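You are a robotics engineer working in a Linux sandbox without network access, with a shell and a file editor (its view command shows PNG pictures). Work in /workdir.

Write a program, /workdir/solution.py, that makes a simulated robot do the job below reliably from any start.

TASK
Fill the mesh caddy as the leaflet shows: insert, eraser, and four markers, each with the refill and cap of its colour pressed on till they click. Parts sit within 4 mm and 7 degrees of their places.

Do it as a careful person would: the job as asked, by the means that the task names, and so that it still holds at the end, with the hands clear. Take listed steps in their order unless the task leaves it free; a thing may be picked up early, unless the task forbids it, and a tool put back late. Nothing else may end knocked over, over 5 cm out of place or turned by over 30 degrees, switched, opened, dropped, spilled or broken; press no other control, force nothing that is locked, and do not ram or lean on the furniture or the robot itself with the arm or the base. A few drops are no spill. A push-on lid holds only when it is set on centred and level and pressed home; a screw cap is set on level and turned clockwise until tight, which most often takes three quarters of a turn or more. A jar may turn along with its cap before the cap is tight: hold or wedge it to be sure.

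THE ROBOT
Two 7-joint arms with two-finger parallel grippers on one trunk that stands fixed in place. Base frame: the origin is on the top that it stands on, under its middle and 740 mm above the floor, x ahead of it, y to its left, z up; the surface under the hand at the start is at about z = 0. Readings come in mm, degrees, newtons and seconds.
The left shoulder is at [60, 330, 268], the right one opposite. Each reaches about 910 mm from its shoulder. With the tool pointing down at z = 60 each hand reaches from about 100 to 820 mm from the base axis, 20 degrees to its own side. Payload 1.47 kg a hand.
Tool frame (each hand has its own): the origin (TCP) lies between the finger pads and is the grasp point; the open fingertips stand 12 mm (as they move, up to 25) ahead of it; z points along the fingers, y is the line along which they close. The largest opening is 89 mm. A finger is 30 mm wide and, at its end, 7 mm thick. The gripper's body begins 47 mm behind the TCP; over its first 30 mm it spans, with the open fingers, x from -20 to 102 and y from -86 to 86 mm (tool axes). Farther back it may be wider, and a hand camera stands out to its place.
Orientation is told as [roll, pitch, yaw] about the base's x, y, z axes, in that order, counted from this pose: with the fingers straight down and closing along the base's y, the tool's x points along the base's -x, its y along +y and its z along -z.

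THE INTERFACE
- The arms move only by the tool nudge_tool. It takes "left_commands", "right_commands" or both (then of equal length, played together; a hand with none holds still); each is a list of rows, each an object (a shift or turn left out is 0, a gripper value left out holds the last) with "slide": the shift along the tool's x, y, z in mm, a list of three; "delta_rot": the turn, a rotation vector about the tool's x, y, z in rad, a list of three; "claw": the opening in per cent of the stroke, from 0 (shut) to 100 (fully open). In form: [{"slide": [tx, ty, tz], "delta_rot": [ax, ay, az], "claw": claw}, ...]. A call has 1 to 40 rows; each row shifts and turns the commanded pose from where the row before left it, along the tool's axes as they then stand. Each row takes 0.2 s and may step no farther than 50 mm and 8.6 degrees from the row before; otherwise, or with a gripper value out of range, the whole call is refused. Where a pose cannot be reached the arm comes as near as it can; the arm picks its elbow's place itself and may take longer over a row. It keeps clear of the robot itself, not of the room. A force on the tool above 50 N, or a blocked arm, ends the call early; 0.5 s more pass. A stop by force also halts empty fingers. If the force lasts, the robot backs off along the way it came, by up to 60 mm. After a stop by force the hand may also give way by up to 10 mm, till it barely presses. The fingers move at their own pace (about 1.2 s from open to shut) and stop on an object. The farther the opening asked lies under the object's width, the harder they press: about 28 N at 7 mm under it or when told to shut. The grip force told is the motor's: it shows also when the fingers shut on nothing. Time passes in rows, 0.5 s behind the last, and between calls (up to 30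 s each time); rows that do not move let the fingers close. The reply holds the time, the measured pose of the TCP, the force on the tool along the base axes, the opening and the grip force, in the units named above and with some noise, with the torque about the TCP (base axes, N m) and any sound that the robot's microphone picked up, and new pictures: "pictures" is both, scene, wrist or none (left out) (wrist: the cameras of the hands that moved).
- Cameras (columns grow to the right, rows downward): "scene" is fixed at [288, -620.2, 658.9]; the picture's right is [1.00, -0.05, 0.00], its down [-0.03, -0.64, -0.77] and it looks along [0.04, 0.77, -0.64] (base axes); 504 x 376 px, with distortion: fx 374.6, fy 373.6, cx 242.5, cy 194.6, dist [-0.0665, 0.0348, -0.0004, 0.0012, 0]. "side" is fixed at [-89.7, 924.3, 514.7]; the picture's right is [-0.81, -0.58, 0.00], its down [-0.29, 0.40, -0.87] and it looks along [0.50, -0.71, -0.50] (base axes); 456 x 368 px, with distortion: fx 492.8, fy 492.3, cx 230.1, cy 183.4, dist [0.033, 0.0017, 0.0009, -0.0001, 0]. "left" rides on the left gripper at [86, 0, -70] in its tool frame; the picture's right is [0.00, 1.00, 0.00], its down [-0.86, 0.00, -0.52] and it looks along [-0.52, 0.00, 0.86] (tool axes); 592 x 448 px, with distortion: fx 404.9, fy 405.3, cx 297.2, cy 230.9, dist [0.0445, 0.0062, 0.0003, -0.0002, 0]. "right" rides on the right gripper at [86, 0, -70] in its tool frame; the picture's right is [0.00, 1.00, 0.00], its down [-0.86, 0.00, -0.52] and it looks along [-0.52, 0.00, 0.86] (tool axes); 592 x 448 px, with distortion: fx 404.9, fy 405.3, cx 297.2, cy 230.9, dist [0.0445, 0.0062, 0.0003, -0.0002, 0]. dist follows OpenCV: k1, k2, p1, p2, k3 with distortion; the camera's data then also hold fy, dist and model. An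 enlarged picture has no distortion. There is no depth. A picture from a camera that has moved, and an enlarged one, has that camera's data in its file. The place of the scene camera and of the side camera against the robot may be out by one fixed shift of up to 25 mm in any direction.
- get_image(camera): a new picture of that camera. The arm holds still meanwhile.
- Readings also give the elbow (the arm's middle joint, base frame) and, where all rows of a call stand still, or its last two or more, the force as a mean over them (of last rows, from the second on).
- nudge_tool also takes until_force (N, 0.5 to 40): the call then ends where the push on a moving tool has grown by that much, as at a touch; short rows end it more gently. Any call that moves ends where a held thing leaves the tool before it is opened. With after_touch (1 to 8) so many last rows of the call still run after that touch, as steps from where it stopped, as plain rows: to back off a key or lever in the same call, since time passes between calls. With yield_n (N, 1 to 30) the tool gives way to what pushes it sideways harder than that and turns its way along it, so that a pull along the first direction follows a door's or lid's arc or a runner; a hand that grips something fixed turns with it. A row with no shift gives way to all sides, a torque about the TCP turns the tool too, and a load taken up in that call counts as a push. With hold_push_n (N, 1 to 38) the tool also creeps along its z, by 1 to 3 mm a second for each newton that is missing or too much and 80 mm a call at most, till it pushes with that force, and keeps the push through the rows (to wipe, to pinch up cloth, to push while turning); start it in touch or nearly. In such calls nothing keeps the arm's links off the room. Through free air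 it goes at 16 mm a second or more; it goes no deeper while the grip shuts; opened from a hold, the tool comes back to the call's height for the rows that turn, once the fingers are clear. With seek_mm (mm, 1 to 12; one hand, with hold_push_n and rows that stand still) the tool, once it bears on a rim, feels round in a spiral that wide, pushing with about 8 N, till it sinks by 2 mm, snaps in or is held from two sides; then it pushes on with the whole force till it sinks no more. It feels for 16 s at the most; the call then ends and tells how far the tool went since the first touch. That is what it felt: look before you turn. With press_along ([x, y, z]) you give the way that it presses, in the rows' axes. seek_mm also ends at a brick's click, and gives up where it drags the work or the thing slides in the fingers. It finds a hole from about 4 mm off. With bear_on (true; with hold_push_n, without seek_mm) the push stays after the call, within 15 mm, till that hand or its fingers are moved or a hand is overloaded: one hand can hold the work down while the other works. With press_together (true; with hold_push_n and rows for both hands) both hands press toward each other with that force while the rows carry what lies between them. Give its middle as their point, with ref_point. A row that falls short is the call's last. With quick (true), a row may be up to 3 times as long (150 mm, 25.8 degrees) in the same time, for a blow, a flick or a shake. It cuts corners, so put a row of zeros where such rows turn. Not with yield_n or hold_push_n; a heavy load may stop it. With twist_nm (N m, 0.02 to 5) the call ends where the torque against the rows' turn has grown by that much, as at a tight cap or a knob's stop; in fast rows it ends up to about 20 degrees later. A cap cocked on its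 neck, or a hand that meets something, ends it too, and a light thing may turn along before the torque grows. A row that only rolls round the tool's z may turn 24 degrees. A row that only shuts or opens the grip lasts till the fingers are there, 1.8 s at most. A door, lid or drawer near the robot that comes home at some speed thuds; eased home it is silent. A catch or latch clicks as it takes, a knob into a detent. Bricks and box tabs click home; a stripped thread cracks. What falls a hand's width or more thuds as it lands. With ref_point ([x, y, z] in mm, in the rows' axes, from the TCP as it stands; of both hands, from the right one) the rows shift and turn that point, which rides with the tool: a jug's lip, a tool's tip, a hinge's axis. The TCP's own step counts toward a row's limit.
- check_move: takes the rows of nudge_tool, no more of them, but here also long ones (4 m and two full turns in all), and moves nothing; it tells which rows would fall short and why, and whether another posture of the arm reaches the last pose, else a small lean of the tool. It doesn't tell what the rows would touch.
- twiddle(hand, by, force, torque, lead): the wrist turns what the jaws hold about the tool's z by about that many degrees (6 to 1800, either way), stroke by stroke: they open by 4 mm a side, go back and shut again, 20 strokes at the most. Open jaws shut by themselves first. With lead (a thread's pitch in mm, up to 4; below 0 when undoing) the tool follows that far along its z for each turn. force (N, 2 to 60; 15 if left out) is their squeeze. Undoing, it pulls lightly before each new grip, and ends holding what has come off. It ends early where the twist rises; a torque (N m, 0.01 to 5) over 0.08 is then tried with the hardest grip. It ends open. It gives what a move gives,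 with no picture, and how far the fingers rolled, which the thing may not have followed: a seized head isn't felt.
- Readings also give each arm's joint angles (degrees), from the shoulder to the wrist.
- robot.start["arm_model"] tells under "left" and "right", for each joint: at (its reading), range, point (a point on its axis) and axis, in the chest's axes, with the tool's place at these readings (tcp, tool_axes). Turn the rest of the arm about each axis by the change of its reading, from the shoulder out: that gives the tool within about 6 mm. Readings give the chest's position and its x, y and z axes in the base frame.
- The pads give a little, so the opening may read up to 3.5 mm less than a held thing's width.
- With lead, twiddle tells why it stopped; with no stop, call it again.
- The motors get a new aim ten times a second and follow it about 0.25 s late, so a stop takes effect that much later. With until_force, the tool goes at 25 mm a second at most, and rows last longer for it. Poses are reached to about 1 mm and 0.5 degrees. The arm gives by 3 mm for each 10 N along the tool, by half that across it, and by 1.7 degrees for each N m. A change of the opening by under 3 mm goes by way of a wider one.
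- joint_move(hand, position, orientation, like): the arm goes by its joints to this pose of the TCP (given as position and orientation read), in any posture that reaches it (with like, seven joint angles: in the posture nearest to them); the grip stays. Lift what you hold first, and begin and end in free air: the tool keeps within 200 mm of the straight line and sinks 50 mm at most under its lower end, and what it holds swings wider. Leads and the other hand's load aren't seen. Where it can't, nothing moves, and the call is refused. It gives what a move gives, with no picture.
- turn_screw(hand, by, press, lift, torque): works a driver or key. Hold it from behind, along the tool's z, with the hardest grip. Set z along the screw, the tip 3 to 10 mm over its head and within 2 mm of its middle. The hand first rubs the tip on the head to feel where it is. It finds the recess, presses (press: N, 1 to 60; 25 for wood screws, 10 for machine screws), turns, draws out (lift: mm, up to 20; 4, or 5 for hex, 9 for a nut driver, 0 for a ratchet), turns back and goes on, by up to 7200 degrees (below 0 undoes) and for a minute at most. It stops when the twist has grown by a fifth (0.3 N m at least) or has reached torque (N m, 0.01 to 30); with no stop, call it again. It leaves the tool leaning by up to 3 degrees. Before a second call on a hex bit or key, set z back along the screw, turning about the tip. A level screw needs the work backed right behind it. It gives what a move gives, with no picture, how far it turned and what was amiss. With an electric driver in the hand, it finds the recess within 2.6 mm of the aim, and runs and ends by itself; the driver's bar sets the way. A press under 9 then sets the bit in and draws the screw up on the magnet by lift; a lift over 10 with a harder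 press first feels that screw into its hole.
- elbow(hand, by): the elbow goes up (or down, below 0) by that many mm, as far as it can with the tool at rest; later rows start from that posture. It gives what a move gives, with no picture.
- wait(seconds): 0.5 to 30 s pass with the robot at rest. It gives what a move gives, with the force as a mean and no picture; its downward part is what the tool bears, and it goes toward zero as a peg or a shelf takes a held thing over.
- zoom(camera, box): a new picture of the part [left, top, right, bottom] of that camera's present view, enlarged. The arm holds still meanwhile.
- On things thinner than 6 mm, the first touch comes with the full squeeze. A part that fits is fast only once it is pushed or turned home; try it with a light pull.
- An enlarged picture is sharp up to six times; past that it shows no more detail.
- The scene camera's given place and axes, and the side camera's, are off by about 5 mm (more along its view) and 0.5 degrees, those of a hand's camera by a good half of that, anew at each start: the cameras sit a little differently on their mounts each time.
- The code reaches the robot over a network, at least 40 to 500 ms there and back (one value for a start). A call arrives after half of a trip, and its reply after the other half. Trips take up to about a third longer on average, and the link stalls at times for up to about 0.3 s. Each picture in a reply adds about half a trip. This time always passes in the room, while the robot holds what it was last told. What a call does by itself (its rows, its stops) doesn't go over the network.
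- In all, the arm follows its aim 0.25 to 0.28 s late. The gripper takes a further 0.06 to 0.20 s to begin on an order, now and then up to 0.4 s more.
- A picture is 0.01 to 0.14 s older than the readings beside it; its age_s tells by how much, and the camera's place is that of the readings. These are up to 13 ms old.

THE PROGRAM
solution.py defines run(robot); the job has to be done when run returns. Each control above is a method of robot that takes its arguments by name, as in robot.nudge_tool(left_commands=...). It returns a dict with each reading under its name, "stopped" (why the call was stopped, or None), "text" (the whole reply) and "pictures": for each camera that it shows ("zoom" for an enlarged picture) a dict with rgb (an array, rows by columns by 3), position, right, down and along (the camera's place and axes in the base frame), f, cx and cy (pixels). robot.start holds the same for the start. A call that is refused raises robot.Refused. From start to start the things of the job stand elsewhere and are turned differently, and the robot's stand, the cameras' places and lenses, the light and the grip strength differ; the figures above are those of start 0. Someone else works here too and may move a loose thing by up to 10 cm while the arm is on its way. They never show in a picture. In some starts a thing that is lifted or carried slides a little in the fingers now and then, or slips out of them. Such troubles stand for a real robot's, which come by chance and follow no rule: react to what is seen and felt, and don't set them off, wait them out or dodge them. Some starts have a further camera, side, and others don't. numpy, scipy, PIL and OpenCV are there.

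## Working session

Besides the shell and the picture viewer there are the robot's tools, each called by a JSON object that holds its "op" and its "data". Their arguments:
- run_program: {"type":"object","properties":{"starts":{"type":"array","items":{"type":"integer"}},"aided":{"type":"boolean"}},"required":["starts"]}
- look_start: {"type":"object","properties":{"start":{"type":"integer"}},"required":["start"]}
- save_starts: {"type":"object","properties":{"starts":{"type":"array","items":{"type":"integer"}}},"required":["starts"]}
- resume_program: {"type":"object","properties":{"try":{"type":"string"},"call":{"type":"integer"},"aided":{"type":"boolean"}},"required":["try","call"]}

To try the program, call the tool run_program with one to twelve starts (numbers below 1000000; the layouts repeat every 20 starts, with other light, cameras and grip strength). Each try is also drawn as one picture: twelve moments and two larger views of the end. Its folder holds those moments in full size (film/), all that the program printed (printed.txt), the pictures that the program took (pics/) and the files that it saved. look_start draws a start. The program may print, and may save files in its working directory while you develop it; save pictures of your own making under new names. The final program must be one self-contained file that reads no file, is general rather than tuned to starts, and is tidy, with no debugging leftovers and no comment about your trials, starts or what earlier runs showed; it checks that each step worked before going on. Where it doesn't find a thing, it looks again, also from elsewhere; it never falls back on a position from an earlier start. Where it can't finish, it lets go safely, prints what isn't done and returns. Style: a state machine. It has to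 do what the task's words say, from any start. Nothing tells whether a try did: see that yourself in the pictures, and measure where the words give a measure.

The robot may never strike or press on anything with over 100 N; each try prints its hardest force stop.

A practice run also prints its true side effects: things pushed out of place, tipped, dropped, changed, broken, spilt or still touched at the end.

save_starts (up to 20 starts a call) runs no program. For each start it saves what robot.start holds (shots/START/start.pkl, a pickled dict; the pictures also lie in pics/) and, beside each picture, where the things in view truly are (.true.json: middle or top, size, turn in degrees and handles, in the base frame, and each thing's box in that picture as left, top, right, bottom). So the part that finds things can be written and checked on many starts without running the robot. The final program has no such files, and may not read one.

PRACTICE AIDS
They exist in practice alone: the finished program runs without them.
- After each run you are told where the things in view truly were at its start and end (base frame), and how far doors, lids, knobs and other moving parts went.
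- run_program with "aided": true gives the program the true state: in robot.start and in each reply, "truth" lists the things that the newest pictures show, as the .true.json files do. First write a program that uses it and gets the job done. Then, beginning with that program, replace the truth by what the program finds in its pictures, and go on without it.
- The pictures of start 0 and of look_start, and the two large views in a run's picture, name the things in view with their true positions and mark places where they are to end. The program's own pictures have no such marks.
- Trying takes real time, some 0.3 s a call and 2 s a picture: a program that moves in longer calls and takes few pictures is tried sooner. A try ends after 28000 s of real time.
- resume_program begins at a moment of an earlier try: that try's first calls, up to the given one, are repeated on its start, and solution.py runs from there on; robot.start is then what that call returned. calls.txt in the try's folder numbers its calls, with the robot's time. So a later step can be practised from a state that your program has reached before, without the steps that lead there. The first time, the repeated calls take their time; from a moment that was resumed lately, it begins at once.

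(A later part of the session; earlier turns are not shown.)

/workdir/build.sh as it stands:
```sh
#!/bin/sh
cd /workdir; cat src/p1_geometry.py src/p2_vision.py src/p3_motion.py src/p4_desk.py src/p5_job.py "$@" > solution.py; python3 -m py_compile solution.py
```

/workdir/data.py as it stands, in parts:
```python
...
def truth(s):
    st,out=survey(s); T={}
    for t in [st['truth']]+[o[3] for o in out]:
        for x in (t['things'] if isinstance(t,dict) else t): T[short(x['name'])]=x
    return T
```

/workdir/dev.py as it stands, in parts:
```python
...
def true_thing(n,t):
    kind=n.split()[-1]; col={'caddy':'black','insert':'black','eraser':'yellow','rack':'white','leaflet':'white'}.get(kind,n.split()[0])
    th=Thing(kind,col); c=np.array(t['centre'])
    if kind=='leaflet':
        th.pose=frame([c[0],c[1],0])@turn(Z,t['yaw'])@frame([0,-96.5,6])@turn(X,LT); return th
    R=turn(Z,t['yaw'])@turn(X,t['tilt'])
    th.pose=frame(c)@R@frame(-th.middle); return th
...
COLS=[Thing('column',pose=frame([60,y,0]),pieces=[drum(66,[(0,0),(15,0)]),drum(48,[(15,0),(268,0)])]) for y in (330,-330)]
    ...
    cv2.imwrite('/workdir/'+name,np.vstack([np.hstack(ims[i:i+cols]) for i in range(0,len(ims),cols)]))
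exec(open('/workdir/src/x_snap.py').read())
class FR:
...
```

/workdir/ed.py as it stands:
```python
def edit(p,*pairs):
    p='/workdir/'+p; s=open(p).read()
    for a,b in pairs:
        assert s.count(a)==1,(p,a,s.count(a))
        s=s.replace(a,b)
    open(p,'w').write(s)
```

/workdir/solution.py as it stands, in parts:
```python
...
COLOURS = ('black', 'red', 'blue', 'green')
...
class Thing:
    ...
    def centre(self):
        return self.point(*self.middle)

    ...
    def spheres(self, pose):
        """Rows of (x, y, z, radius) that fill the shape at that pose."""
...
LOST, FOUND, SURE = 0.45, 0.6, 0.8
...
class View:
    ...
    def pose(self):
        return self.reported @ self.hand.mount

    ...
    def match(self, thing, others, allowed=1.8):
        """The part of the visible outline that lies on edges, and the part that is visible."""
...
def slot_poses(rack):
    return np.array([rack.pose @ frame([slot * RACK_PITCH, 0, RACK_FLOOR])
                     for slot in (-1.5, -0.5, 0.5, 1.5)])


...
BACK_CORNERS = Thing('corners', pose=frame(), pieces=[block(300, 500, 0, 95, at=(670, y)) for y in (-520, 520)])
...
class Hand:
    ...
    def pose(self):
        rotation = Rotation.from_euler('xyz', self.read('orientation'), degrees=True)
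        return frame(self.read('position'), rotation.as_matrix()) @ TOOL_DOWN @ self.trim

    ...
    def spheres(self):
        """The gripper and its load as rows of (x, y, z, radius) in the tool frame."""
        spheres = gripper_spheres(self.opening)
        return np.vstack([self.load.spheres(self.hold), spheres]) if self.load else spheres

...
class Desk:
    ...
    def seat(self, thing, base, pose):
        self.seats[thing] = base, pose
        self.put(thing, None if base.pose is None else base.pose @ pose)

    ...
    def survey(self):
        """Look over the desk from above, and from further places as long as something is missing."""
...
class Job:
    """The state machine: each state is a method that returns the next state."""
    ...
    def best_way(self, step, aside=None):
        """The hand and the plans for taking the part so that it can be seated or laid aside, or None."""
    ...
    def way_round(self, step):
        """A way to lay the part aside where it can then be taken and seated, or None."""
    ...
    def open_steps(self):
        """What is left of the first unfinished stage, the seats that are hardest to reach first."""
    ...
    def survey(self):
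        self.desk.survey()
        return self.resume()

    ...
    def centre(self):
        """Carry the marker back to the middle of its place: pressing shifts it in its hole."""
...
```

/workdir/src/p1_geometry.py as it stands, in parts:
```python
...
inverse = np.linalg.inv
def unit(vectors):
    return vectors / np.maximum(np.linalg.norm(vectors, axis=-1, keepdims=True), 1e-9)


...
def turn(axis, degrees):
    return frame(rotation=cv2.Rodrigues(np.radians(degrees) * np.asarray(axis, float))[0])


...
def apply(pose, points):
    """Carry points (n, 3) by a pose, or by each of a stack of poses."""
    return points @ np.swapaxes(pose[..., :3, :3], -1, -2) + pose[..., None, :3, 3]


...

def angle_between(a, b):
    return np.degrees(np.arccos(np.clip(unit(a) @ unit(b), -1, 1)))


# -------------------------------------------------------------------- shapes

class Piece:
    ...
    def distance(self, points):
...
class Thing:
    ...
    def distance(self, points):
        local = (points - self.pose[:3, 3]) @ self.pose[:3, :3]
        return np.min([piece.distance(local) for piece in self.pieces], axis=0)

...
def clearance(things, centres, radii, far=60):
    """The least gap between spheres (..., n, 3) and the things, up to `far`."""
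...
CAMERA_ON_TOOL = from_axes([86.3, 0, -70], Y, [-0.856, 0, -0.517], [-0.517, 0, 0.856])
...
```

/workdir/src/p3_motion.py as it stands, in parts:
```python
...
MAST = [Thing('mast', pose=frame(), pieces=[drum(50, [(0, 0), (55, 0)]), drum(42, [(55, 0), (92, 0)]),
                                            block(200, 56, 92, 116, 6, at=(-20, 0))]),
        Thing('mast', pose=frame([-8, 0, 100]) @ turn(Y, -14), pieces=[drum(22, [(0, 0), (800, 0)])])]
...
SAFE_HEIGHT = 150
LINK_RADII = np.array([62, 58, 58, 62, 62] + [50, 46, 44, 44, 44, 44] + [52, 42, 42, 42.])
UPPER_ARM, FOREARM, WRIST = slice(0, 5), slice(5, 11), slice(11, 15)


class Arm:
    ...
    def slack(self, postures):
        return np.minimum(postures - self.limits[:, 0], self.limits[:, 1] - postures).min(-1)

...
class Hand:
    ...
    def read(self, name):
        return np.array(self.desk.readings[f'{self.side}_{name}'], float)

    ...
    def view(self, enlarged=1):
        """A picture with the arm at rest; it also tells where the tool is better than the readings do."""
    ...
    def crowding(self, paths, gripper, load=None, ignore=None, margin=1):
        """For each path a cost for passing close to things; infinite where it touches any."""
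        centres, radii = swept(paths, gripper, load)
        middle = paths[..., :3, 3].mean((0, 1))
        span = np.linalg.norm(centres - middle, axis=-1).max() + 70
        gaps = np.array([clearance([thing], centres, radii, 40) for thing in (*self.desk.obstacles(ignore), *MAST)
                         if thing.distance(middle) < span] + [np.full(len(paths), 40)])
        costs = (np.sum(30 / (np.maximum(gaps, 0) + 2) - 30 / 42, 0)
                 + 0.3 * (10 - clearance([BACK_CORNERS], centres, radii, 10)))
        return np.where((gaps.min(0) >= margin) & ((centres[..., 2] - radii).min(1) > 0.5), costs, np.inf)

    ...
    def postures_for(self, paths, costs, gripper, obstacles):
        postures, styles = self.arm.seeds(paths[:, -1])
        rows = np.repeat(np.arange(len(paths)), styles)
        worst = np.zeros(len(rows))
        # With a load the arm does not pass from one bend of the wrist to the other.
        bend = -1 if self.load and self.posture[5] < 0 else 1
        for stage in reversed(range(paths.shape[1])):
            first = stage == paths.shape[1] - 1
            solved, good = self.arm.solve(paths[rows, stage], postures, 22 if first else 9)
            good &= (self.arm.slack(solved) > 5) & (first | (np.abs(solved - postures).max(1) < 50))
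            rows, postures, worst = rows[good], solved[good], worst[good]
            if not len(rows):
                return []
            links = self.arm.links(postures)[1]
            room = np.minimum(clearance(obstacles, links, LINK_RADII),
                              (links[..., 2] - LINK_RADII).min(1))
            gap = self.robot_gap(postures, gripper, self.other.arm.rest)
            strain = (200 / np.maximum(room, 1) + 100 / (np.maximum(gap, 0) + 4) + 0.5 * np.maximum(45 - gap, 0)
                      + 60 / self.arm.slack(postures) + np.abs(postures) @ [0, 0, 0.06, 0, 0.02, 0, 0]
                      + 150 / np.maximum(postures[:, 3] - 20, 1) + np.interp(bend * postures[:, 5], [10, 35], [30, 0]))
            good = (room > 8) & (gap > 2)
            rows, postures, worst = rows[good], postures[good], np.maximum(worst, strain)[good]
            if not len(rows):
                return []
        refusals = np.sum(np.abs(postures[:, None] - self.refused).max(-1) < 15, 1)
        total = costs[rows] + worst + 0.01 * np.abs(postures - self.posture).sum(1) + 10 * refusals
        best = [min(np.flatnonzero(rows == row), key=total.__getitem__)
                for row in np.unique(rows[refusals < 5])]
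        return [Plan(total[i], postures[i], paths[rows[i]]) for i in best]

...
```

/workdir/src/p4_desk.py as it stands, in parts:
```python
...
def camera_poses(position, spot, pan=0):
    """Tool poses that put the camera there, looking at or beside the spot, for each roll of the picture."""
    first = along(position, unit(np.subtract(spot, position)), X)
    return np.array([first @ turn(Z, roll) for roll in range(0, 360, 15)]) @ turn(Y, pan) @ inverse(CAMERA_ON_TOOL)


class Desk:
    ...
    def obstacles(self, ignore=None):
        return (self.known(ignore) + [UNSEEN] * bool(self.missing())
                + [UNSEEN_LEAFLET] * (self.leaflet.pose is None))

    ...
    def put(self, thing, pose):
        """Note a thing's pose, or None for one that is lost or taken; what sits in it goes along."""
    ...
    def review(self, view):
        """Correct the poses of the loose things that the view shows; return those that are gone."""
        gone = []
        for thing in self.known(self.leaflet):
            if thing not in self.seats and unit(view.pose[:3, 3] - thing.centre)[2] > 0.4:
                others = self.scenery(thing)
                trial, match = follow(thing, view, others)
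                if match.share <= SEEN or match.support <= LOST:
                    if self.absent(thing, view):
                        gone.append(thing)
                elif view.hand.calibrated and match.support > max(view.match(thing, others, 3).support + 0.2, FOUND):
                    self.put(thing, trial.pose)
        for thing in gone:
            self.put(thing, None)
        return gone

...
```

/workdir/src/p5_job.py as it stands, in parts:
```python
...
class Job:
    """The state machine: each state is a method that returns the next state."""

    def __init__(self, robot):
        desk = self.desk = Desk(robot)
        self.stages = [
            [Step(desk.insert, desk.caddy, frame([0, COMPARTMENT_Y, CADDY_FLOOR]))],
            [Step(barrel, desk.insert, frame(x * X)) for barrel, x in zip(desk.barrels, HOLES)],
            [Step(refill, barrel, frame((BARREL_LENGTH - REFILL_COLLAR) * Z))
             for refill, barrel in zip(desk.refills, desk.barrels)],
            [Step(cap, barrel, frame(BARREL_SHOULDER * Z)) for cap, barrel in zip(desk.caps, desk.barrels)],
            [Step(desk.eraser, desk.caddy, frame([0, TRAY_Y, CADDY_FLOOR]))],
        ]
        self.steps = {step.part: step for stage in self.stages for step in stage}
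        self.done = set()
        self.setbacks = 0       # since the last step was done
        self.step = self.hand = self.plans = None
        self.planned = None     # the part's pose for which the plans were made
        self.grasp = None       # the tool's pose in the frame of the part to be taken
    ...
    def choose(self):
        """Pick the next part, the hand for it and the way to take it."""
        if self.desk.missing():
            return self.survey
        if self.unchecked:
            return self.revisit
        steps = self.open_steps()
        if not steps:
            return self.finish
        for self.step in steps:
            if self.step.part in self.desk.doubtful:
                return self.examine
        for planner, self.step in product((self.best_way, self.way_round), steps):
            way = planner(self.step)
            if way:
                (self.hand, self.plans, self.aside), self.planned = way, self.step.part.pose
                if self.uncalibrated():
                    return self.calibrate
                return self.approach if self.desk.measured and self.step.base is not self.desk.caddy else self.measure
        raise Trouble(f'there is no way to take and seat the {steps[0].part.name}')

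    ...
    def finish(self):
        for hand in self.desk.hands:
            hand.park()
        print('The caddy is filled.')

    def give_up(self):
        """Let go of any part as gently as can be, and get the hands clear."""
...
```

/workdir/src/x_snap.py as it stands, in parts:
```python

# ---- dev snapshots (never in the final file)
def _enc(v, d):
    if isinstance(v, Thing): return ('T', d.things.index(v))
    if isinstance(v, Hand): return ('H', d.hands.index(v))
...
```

```bash
cd /workdir && python3 - <<'E'
from ed import edit
edit('src/p1_geometry.py',('''def angle_between(a, b):
    return np.degrees(np.arccos(np.clip(unit(a) @ unit(b), -1, 1)))


''',''))
edit('src/x_snap.py',('''# ---- dev snapshots (never in the final file)
''','''# ---- dev snapshots (never in the final file)
def angle_between(a, b): return np.degrees(np.arccos(np.clip(unit(a) @ unit(b), -1, 1)))
'''))
edit('src/p3_motion.py',
('''LINK_RADII = np.array([62, 58, 58, 62, 62] + [50, 46, 44, 44, 44, 44] + [52, 42, 42, 42.])
UPPER_ARM, FOREARM, WRIST = slice(0, 5), slice(5, 11), slice(11, 15)
''','''# The spheres that stand for the upper arm, the forearm and the wrist.
LINK_RADII = np.array([62, 58, 58, 62, 62] + [50, 46, 44, 44, 44, 44] + [52, 42, 42, 42.])
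FOREARM = slice(5, 11)
'''),
('''        gaps = np.array([clearance([thing], centres, radii, 40) for thing in (*self.desk.obstacles(ignore), *MAST)
                         if thing.distance(middle) < span] + [np.full(len(paths), 40)])
''','''        nearby = [thing for thing in (*self.desk.obstacles(ignore), *MAST) if thing.distance(middle) < span]
        gaps = np.array([clearance([thing], centres, radii, 40) for thing in nearby] + [np.full(len(paths), 40)])
'''),
('''            strain = (200 / np.maximum(room, 1) + 100 / (np.maximum(gap, 0) + 4) + 0.5 * np.maximum(45 - gap, 0)
                      + 60 / self.arm.slack(postures) + np.abs(postures) @ [0, 0, 0.06, 0, 0.02, 0, 0]
                      + 150 / np.maximum(postures[:, 3] - 20, 1) + np.interp(bend * postures[:, 5], [10, 35], [30, 0]))
''','''            strain = (200 / np.maximum(room, 1)
                      + 100 / (np.maximum(gap, 0) + 4) + 0.5 * np.maximum(45 - gap, 0)
                      + 60 / self.arm.slack(postures) + np.abs(postures) @ [0, 0, 0.06, 0, 0.02, 0, 0]
                      + 150 / np.maximum(postures[:, 3] - 20, 1)
                      + np.interp(bend * postures[:, 5], [10, 35], [30, 0]))
'''))
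edit('src/p4_desk.py',
('''    return np.array([first @ turn(Z, roll) for roll in range(0, 360, 15)]) @ turn(Y, pan) @ inverse(CAMERA_ON_TOOL)
''','''    cameras = np.array([first @ turn(Z, roll) @ turn(Y, pan) for roll in range(0, 360, 15)])
    return cameras @ inverse(CAMERA_ON_TOOL)
'''),
('''                elif view.hand.calibrated and match.support > max(view.match(thing, others, 3).support + 0.2, FOUND):
                    self.put(thing, trial.pose)
''','''                elif view.hand.calibrated:
                    if match.support > max(view.match(thing, others, 3).support + 0.2, FOUND):
                        self.put(thing, trial.pose)
'''))
edit('src/p5_job.py',
('''                return self.approach if self.desk.measured and self.step.base is not self.desk.caddy else self.measure
''','''                located = self.desk.measured and self.step.base is not self.desk.caddy
                return self.approach if located else self.measure
'''),
('''    """The state machine: each state is a method that returns the next state."""
''','''    """The state machine: each state is a method that returns the next state.

    begin -> survey -> choose, and from there for each part
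        approach -> grip -> lift -> carry -> align -> lower
        -> press -> centre (refills and caps) -> release -> inspect -> choose
    until choose leads to finish. It turns to calibrate, measure or examine when
    something has to be known first. Any trouble leads to recover, and too many
    in a row lead to give_up.
    """
'''))
E
./build.sh && awk 'length>112{print FILENAME": "FNR": "length}' src/p*.py; grep -n -i -E "start ?[0-9]|trial run|earlier|debug|TODO|open\(" solution.py; grep -n "#" solution.py | cut -c1-150
```

```text
src/p3_motion.py: 204: 113
17:# ------------------------------------------------------------------ geometry
65:# -------------------------------------------------------------------- shapes
118:# The leaflet's colours from left to right, seen from the tray, and the holes for them.
128:# Each shape stands on z = 0. Its tinted pieces have the colour by which it is seen.
206:# ------------------------------------------------------------------- gripper
248:# -------------------------------------------------------------------- vision
251:# The parts of an outline that have to lie on edges in a picture.
253:# The part of an outline that has to be in sight to judge a thing by it.
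255:# How far a fit may move a thing along and about the axes.
265:# Further starts for a fit, which may otherwise cling to a false edge close by.
394:        faintest = 0 if thing.kind == 'insert' else 0.15      # light falls on the walls of its holes
636:# ---------------------------------------------------------------------- arms
642:# Boxes stand in the back corners; the hand keeps out of them as far as its work allows.
645:# The spheres that stand for the upper arm, the forearm and the wrist.
661:        # At rest the arm points outwards, with the tool down and well above the desk.
728:# A path lists the poses of a tool on its way down: high, near and at the work.
768:        self.trim = np.eye(4)       # from the read pose to the one that the camera reports
769:        self.mount = np.eye(4)      # from the reported pose of the camera to its true one
772:        self.refused = np.zeros((0, 7))     # postures that the arm did not get to
773:        self.aim = self.pose        # where the last order leads
774:        self.path = []              # the way by which the hand came down
775:        self.load, self.hold = None, None   # the thing in the fingers, its pose in the tool frame
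812:    # Planning
855:        # With a load the arm does not pass from one bend of the wrist to the other.
914:    # Moving
1015:# ---------------------------------------------------------------------- desk
1017:# Rounds of camera places with the spots that they look at, for the left hand.
1023:# What stands in for the things that have not been found yet.
1047:        # In the order of the search: each thing found helps to tell the later ones.
1050:        self.seats = {}         # what a thing sits in, and its pose there
1051:        self.last_poses = {}    # where lost things were
1052:        self.doubtful = set()   # lying caps whose open end is not known yet
1053:        self.views = []         # the pictures of the latest survey
1054:        self.measured = False   # whether the caddy's pose is known exactly
1062:    # What is known
1120:    # Looking
1295:# ----------------------------------------------------------------------- job
1297:# width: between the pads. upright, lying: where along the part the pads take it, as a
1298:# height and its growth with the tool's lean. entry: how far over its seat it first meets
1299:# what takes it. inside: how far over its seat it is surely in. drops: how far over its
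1300:# seat it may be let go to keep the fingers clear. play: the step of a search for the hole.
1314:# Where to try next after meeting a rim, in steps of the play along the tool's x and y.
1355:    # The gripper has to lean away from the markers: the outer edge is set down first.
1384:        self.setbacks = 0       # since the last step was done
1386:        self.planned = None     # the part's pose for which the plans were made
1387:        self.grasp = None       # the tool's pose in the frame of the part to be taken
1388:        self.aside = None       # where the part is to be laid for a better grasp, if it has to be
1389:        self.landing = None     # the part's pose in the frame of its base when it is let go
1390:        self.misses = 0         # how often the part has met a rim
1391:        self.unchecked = False  # whether the part has left the fingers and not been seen since
1403:    # Plans
1477:    # Checks
1516:    # States
1579:        # Seen in part, the insert may have been taken for one hole further on.
1599:        # The pads centre and align the part; only the error in their plane remains.
```

```bash
cd /workdir && python3 - <<'E'
from ed import edit
edit('src/p3_motion.py',('''        gaps = np.array([clearance([thing], centres, radii, 40) for thing in nearby] + [np.full(len(paths), 40)])
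''','''        gaps = np.array([np.full(len(paths), 40), *(clearance([thing], centres, radii, 40) for thing in nearby)])
'''))
E
cat dry.py data.py; cat > t16.py <<'E'
exec(open('/workdir/dev.py').read())
import itertools,collections
G=collections.defaultdict(list)
for s in range(20):
    T=truth(s); th={n:true_thing(n,t) for n,t in T.items() if 'box' not in n}
    print(s,' '.join(f"{n.split()[-1][:4] if ' ' not in n else n[:3]+n.split()[-1][0].upper()}({t['centre'][0]:.0f},{t['centre'][1]:.0f}{'' if 'cap' in n else ',%d'%t['yaw']})" for n,t in T.items() if 'refill' not in n))
    for a,b in itertools.permutations(th.values(),2):
        if 'refill' in (a.kind,b.kind): continue
        pts=apply(a.pose,a.vertices); 
        if a.kind in ('barrel','cap','caddy','insert','eraser'): G[a.kind,b.kind].append(b.distance(pts).min())
    for a in th.values():
        if a.kind!='leaflet':
            G[a.kind,'col'].append(min(c.distance(apply(a.pose,a.vertices)).min() for c in COLS)); G[a.kind,'mast'].append(MAST[0].distance(apply(a.pose,a.vertices)).min())
for k,v in sorted(G.items()): print(k,np.sort(v)[:4].round().tolist(),end='; ')
E
python3 t16.py
```

```text
exec(open('/workdir/dev.py').read())
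class FR:
    class Refused(Exception): pass
def lean_of(T,axis): return round(np.degrees(np.arctan2(T[:3,0]@axis,-T[:3,2]@axis)))
for s in map(int,sys.argv[1:]):
    st,out=survey(s); T=truth(s); r=FR(); r.start=st; job=Job(r); d=job.desk
    for t in d.things:
        if t.name in T: t.pose=true_thing(t.name,T[t.name]).pose
        else: print('no truth',t.name)
    msg=[]; t0=time.time()
    while True:
        steps=job.open_steps()
        if not steps: break
        for step in steps:
            w=job.best_way(step)
            if w: break
            msg.append('!'+step.part.name)
        if not w:
            w=job.way_round(step); msg.append(f'ASIDE {w and (w[0].side,w[2][:3,3].round(),w[2][:3,2].round(1))}')
            if w: step.part.pose=w[2]; continue
        if w:
            h,pl,_=w; hold=inverse(pl[0].path[-1])@step.part.pose
            se=job.plan_seating(h,step,hold)
            drop=(inverse(step.base.pose@step.seat)@se[0].path[-1]@hold)[2,3] if se else -1
            msg.append(f"{step.part.name[:3]}{step.part.kind[0].upper()}:{h.side[0]}{lean_of(pl[0].path[-1],step.part.axis)}/{pl[0].cost:.0f}/{se[0].cost if se else -1:.0f}"+(f"^{drop:.0f}" if abs(drop)>.5 else ''))
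        d.seat(step.part,step.base,step.seat); job.done.add(step.part)
    print(s,f'{time.time()-t0:.0f}s',' '.join(msg),flush=True)
import pickle,glob,json,numpy as np
def survey(s):
    return pickle.load(open(glob.glob(f'/workdir/runs/01[23]_start{s}/survey.pkl')[0],'rb'))
NAMES={'mesh caddy':'caddy','pen insert':'insert','board eraser':'eraser','refill rack':'rack'}
def short(n): return NAMES.get(n,n.replace(' marker',' ').replace(' pen',' ').replace('  ',' '))
def truth(s):
    st,out=survey(s); T={}
    for t in [st['truth']]+[o[3] for o in out]:
        for x in (t['things'] if isinstance(t,dict) else t): T[short(x['name'])]=x
    return T
0 cadd(378,79,40) inse(274,-200,177) eras(378,556,22) blaB(359,315,102) redB(304,459,106) bluB(294,234,67) greB(266,378,87) blaC(222,140) redC(237,68) bluC(388,-273) greC(126,34) leaf(614,150,-87) rack(449,-123,-85)
1 cadd(361,-16,44) inse(375,-240,77) eras(171,399,-180) blaB(265,211,101) redB(324,338,113) bluB(208,139,89) greB(398,188,88) blaC(193,-274) redC(77,-197) bluC(171,13) greC(389,-444) indB(585,-440,-95) rack(256,-253,-82) leaf(584,-26,-87)
2 cadd(327,-63,105) inse(429,-271,-86) eras(452,212,138) blaB(285,154,89) redB(336,327,112) bluB(280,94,110) greB(297,244,102) blaC(172,-325) redC(426,-455) bluC(201,-261) greC(135,-88) rack(339,-258,-84) leaf(635,-72,-92)
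3 cadd(351,-39,89) inse(492,-247,-91) eras(468,170,68) blaB(352,218,83) redB(320,345,81) bluB(268,95,113) greB(222,212,68) blaC(171,-387) redC(183,4) bluC(220,-280) greC(248,-106) rack(350,-279,-95) leaf(647,27,-89)
4 cadd(270,8,82) inse(467,-136,89) eras(486,26,127) blaB(346,202,90) redB(417,377,68) bluB(357,148,90) greB(351,268,72) blaC(109,-133) redC(274,-280) bluC(322,-441) greC(280,-323) rack(350,-208,-93) leaf(657,77,-89)
5 cadd(430,103,-69) inse(235,140,-153) eras(511,359,32) blaB(445,258,102) redB(289,448,105) bluB(278,271,96) greB(237,351,110) blaC(127,-212) redC(485,-167) bluC(164,-113) greC(439,-94) rack(345,-151,-94) leaf(643,27,-89)
6 cadd(382,-21,-78) inse(447,-259,-86) eras(511,240,61) blaB(265,220,101) redB(287,361,113) bluB(216,116,75) greB(325,288,75) blaC(167,-296) redC(178,-224) bluC(285,-273) greC(440,-141) rack(350,-245,-90) leaf(598,-81,-88)
7 cadd(278,17,61) inse(296,-175,167) eras(576,242,-101) blaB(218,220,97) redB(318,345,108) bluB(367,193,90) greB(417,286,92) blaC(466,-77) redC(404,12) bluC(128,-241) greC(263,-312) rack(427,-233,-98) leaf(636,-77,-84)
8 cadd(399,-167,170) inse(226,-508,130) eras(479,223,-152) blaB(392,114,81) redB(297,225,85) bluB(214,-25,115) greB(238,144,107) blaC(367,-20) redC(322,-410) bluC(438,51) greC(479,-320) rack(405,-392,-85) leaf(625,-168,-93)
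9 cadd(198,-78,5) inse(453,-219,-113) eras(461,317,-176) blaB(379,215,100) redB(197,314,115) bluB(327,154,80) greB(206,227,82) blaC(336,-31) redC(416,59) bluC(243,73) greC(241,-310) leaf(628,32,-93) rack(332,-261,-68)
10 cadd(381,-21,108) inse(454,-236,91) eras(443,256,108) blaB(307,213,73) redB(251,339,72) bluB(189,20,100) greB(335,274,93) blaC(210,-371) redC(142,-72) bluC(252,159) greC(223,-121) boaB(635,420,-83) rack(364,-295,-84) leaf(629,9,-96)
11 cadd(352,-66,166) inse(439,-272,59) eras(134,68,-145) blaB(275,106,84) redB(257,242,103) bluB(433,68,77) greB(389,168,106) blaC(235,-392) redC(112,-420) bluC(420,-498) leaf(640,-65,-95) rack(326,-283,-91) greC(196,-111)
12 cadd(355,30,-152) inse(75,-155,-91) eras(370,426,-6) blaB(332,208,98) redB(239,339,112) bluB(371,159,88) greB(451,288,90) blaC(443,-126) redC(394,-124) bluC(161,144) greC(190,-265) leaf(614,-11,-90) rack(269,-208,-88)
13 cadd(248,-62,144) inse(383,-311,104) eras(413,256,135) blaB(174,153,87) redB(394,138,58) bluB(273,63,90) greB(178,233,106) blaC(342,-473) redC(85,17) bluC(437,-111) greC(430,-188) leaf(586,-78,-95) rack(205,-312,-75)
14 cadd(363,37,106) inse(371,-191,9) eras(424,380,-123) blaB(400,180,99) redB(235,404,87) bluB(270,250,73) greB(300,321,107) blaC(230,-373) redC(271,173) bluC(256,-306) greC(75,-167) rack(218,-68,-87) indB(585,-390,-95) leaf(595,122,-89) boaB(585,470,-83)
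15 cadd(325,-1,147) inse(407,-220,77) eras(288,428,153) blaB(461,255,135) redB(332,336,72) bluB(346,171,112) greB(225,167,94) blaC(545,-305) redC(99,-87) bluC(477,-213) greC(154,-237) rack(290,-250,-97) leaf(628,-55,-84)
16 cadd(151,-139,-147) inse(387,-363,-73) eras(383,-189,143) blaB(308,61,106) redB(330,195,84) bluB(348,-27,84) greB(165,16,94) blaC(66,-442) redC(330,-98) bluC(174,-362) greC(446,-542) leaf(584,-187,-93) rack(249,-365,-75)
17 cadd(378,35,-86) inse(233,-284,-37) eras(203,166,-111) blaB(437,222,133) redB(311,366,62) bluB(312,157,90) greB(314,231,83) blaC(478,-69) redC(202,-179) bluC(261,-26) greC(372,-93) leaf(644,55,-89) rack(372,-258,-71)
18 cadd(390,5,-92) inse(464,-257,-97) eras(449,336,-93) blaB(305,218,104) redB(291,333,103) bluB(425,165,66) greB(260,278,89) blaC(213,-370) redC(267,20) bluC(217,29) greC(418,-122) leaf(636,-46,-89) rack(322,-215,-74)
19 cadd(340,25,33) inse(470,-328,-57) eras(479,427,-107) blaB(367,252,97) redB(337,419,78) bluB(268,185,93) greB(283,324,86) blaC(178,-31) redC(79,-188) bluC(267,-261) greC(259,-132) rack(346,-240,-99) leaf(598,57,-80)
('barrel', 'barrel') [25.0, 25.0, 25.0, 25.0]; ('barrel', 'caddy') [22.0, 27.0, 34.0, 42.0]; ('barrel', 'cap') [36.0, 46.0, 52.0, 55.0]; ('barrel', 'col') [29.0, 57.0, 65.0, 67.0]; ('barrel', 'eraser') [24.0, 30.0, 32.0, 32.0]; ('barrel', 'insert') [70.0, 118.0, 158.0, 204.0]; ('barrel', 'leaflet') [31.0, 49.0, 51.0, 56.0]; ('barrel', 'mast') [68.0, 92.0, 118.0, 144.0]; ('barrel', 'rack') [189.0, 222.0, 251.0, 252.0]; ('caddy', 'barrel') [20.0, 27.0, 37.0, 39.0]; ('caddy', 'cap') [30.0, 31.0, 33.0, 40.0]; ('caddy', 'col') [46.0, 129.0, 209.0, 210.0]; ('caddy', 'eraser') [79.0, 86.0, 96.0, 96.0]; ('caddy', 'insert') [32.0, 52.0, 63.0, 66.0]; ('caddy', 'leaflet') [25.0, 30.0, 42.0, 43.0]; ('caddy',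 'mast') [60.0, 88.0, 94.0, 120.0]; ('caddy', 'rack') [26.0, 44.0, 48.0, 53.0]; ('cap', 'barrel') [37.0, 47.0, 52.0, 53.0]; ('cap', 'caddy') [29.0, 30.0, 33.0, 35.0]; ('cap', 'cap') [21.0, 21.0, 27.0, 27.0]; ('cap', 'col') [21.0, 27.0, 35.0, 35.0]; ('cap', 'eraser') [36.0, 115.0, 133.0, 146.0]; ('cap', 'insert') [32.0, 33.0, 33.0, 50.0]; ('cap', 'leaflet') [22.0, 31.0, 38.0, 39.0]; ('cap', 'mast') [26.0, 60.0, 71.0, 83.0]; ('cap', 'rack') [32.0, 32.0, 39.0, 39.0]; ('eraser', 'barrel') [25.0, 28.0, 31.0, 32.0]; ('eraser', 'caddy') [79.0, 89.0, 95.0, 104.0]; ('eraser', 'cap') [35.0, 114.0, 133.0, 146.0]; ('eraser', 'col') [7.0, 109.0, 131.0, 169.0]; ('eraser', 'insert') [31.0, 50.0, 218.0, 282.0]; ('eraser', 'leaflet') [25.0, 37.0, 46.0, 55.0]; ('eraser', 'mast') [44.0, 143.0, 295.0, 342.0]; ('eraser', 'rack') [127.0, 153.0, 294.0, 315.0]; ('insert', 'barrel') [68.0, 118.0, 156.0, 204.0]; ('insert', 'caddy') [32.0, 52.0, 63.0, 67.0]; ('insert', 'cap') [33.0, 37.0, 45.0, 50.0]; ('insert', 'col') [35.0, 57.0, 102.0, 111.0]; ('insert', 'eraser') [32.0, 51.0, 219.0, 283.0]; ('insert', 'leaflet') [19.0, 33.0, 38.0, 39.0]; ('insert', 'mast') [46.0, 123.0, 190.0, 195.0]; ('insert', 'rack') [33.0, 37.0, 39.0, 42.0]; ('rack', 'col') [73.0, 86.0, 120.0, 127.0]; ('rack', 'mast') [125.0, 200.0, 212.0, 232.0]; ('refill', 'col') [72.0, 78.0, 79.0, 95.0]; ('refill', 'mast') [126.0, 131.0, 146.0, 169.0]; 
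```

```bash
cd /workdir && cat > remix.py <<'E'
"""remix(seed): a random layout made from the 20 known ones (dev only)"""
_TT=[truth(s) for s in range(20)]
def remix(seed):
    rng=np.random.default_rng(seed)
    while True:
        placed={}
        for name in ['leaflet','caddy','rack',*(c+' barrel' for c in COLOURS),'insert','eraser',*(c+' cap' for c in COLOURS)]:
            for k in range(200):
                src=name if 'cap' not in name else COLOURS[rng.integers(4)]+' cap'
                T=_TT[rng.integers(20)]; t=dict(T[src]); kind=name.split()[-1]
                t['centre']=np.array(t['centre'],float)+rng.normal(0,[8,25,0] if kind=='leaflet' else [25,25,0])
                t['yaw']=rng.uniform(-180,180) if kind in('caddy','insert','eraser','cap') else t['yaw']+rng.normal(0,2 if kind=='leaflet' else 8)
                if kind=='cap': t['tilt'],t['centre'][2]=(90,11.2) if rng.random()<.03 else (0,22.5)
                th=true_thing(name,t); sp=th.spheres(th.pose)
                if kind=='leaflet' or (clearance(list(placed.values()),sp[:,:3],sp[:,3])>21 and clearance(COLS,sp[:,:3],sp[:,3])>12 and clearance(MAST,sp[:,:3],sp[:,3])>25 and sp[:,0].min()>20 and (clearance([BACK_CORNERS],sp[:,:3],sp[:,3])>0)): break
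            else: break
            placed[name]=th
        else: break
    P={n:t.pose for n,t in placed.items()}
    for c,p in zip(('blue','black','green','red'),slot_poses(placed['rack'])[::-1]): P[c+' refill']=p
    return P
E
cat > dry2.py <<'E'
exec(open('/workdir/dev.py').read()); exec(open('/workdir/remix.py').read())
for s in range(*map(int,sys.argv[1:])):
    st,out=survey(s%20); P=remix(s); r=FR(); r.start=st; job=Job(r); d=job.desk
    for t in d.things: t.pose=P[t.name]
    msg=[]; t0=time.time(); worst=0
    while True:
        steps=job.open_steps()
        if not steps: break
        for step in steps:
            w=job.best_way(step)
            if w: break
        if not w:
            for step in steps:
                w=job.way_round(step)
                if w: break
            at=step.part.centre.round().tolist()
            if w: msg.append(f'aside {step.part.name}{at}'); step.part.pose=w[2]; continue
            msg.append(f'NOWAY {step.part.name}{at} caddy{d.caddy.centre.round().tolist()} {np.degrees(np.arctan2(d.caddy.pose[1,0],d.caddy.pose[0,0])):.0f}')
        d.seat(step.part,step.base,step.seat); job.done.add(step.part)
    print(s,f'{time.time()-t0:.0f}s',' | '.join(msg),flush=True)
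E
./build.sh; export OMP_NUM_THREADS=1; nohup python3 dry2.py 100 200 2 > /tmp/d0.txt 2>&1 &
cd /workdir; OMP_NUM_THREADS=1 python3 mock.py 8 > /tmp/m1.txt 2>&1; cat /tmp/m1.txt /tmp/d0.txt; OMP_NUM_THREADS=1 nohup python3 dry2.py 101 200 2 > /tmp/d1.txt 2>&1 &
grep -c "dev" /workdir/solution.py
```

```text
   survey  0s
   measure insert 12s
   measure eraser 90s
The caddy is filled.
['8'] 97s 465 calls; not seated: []
100 36s 
102 35s 
0
```

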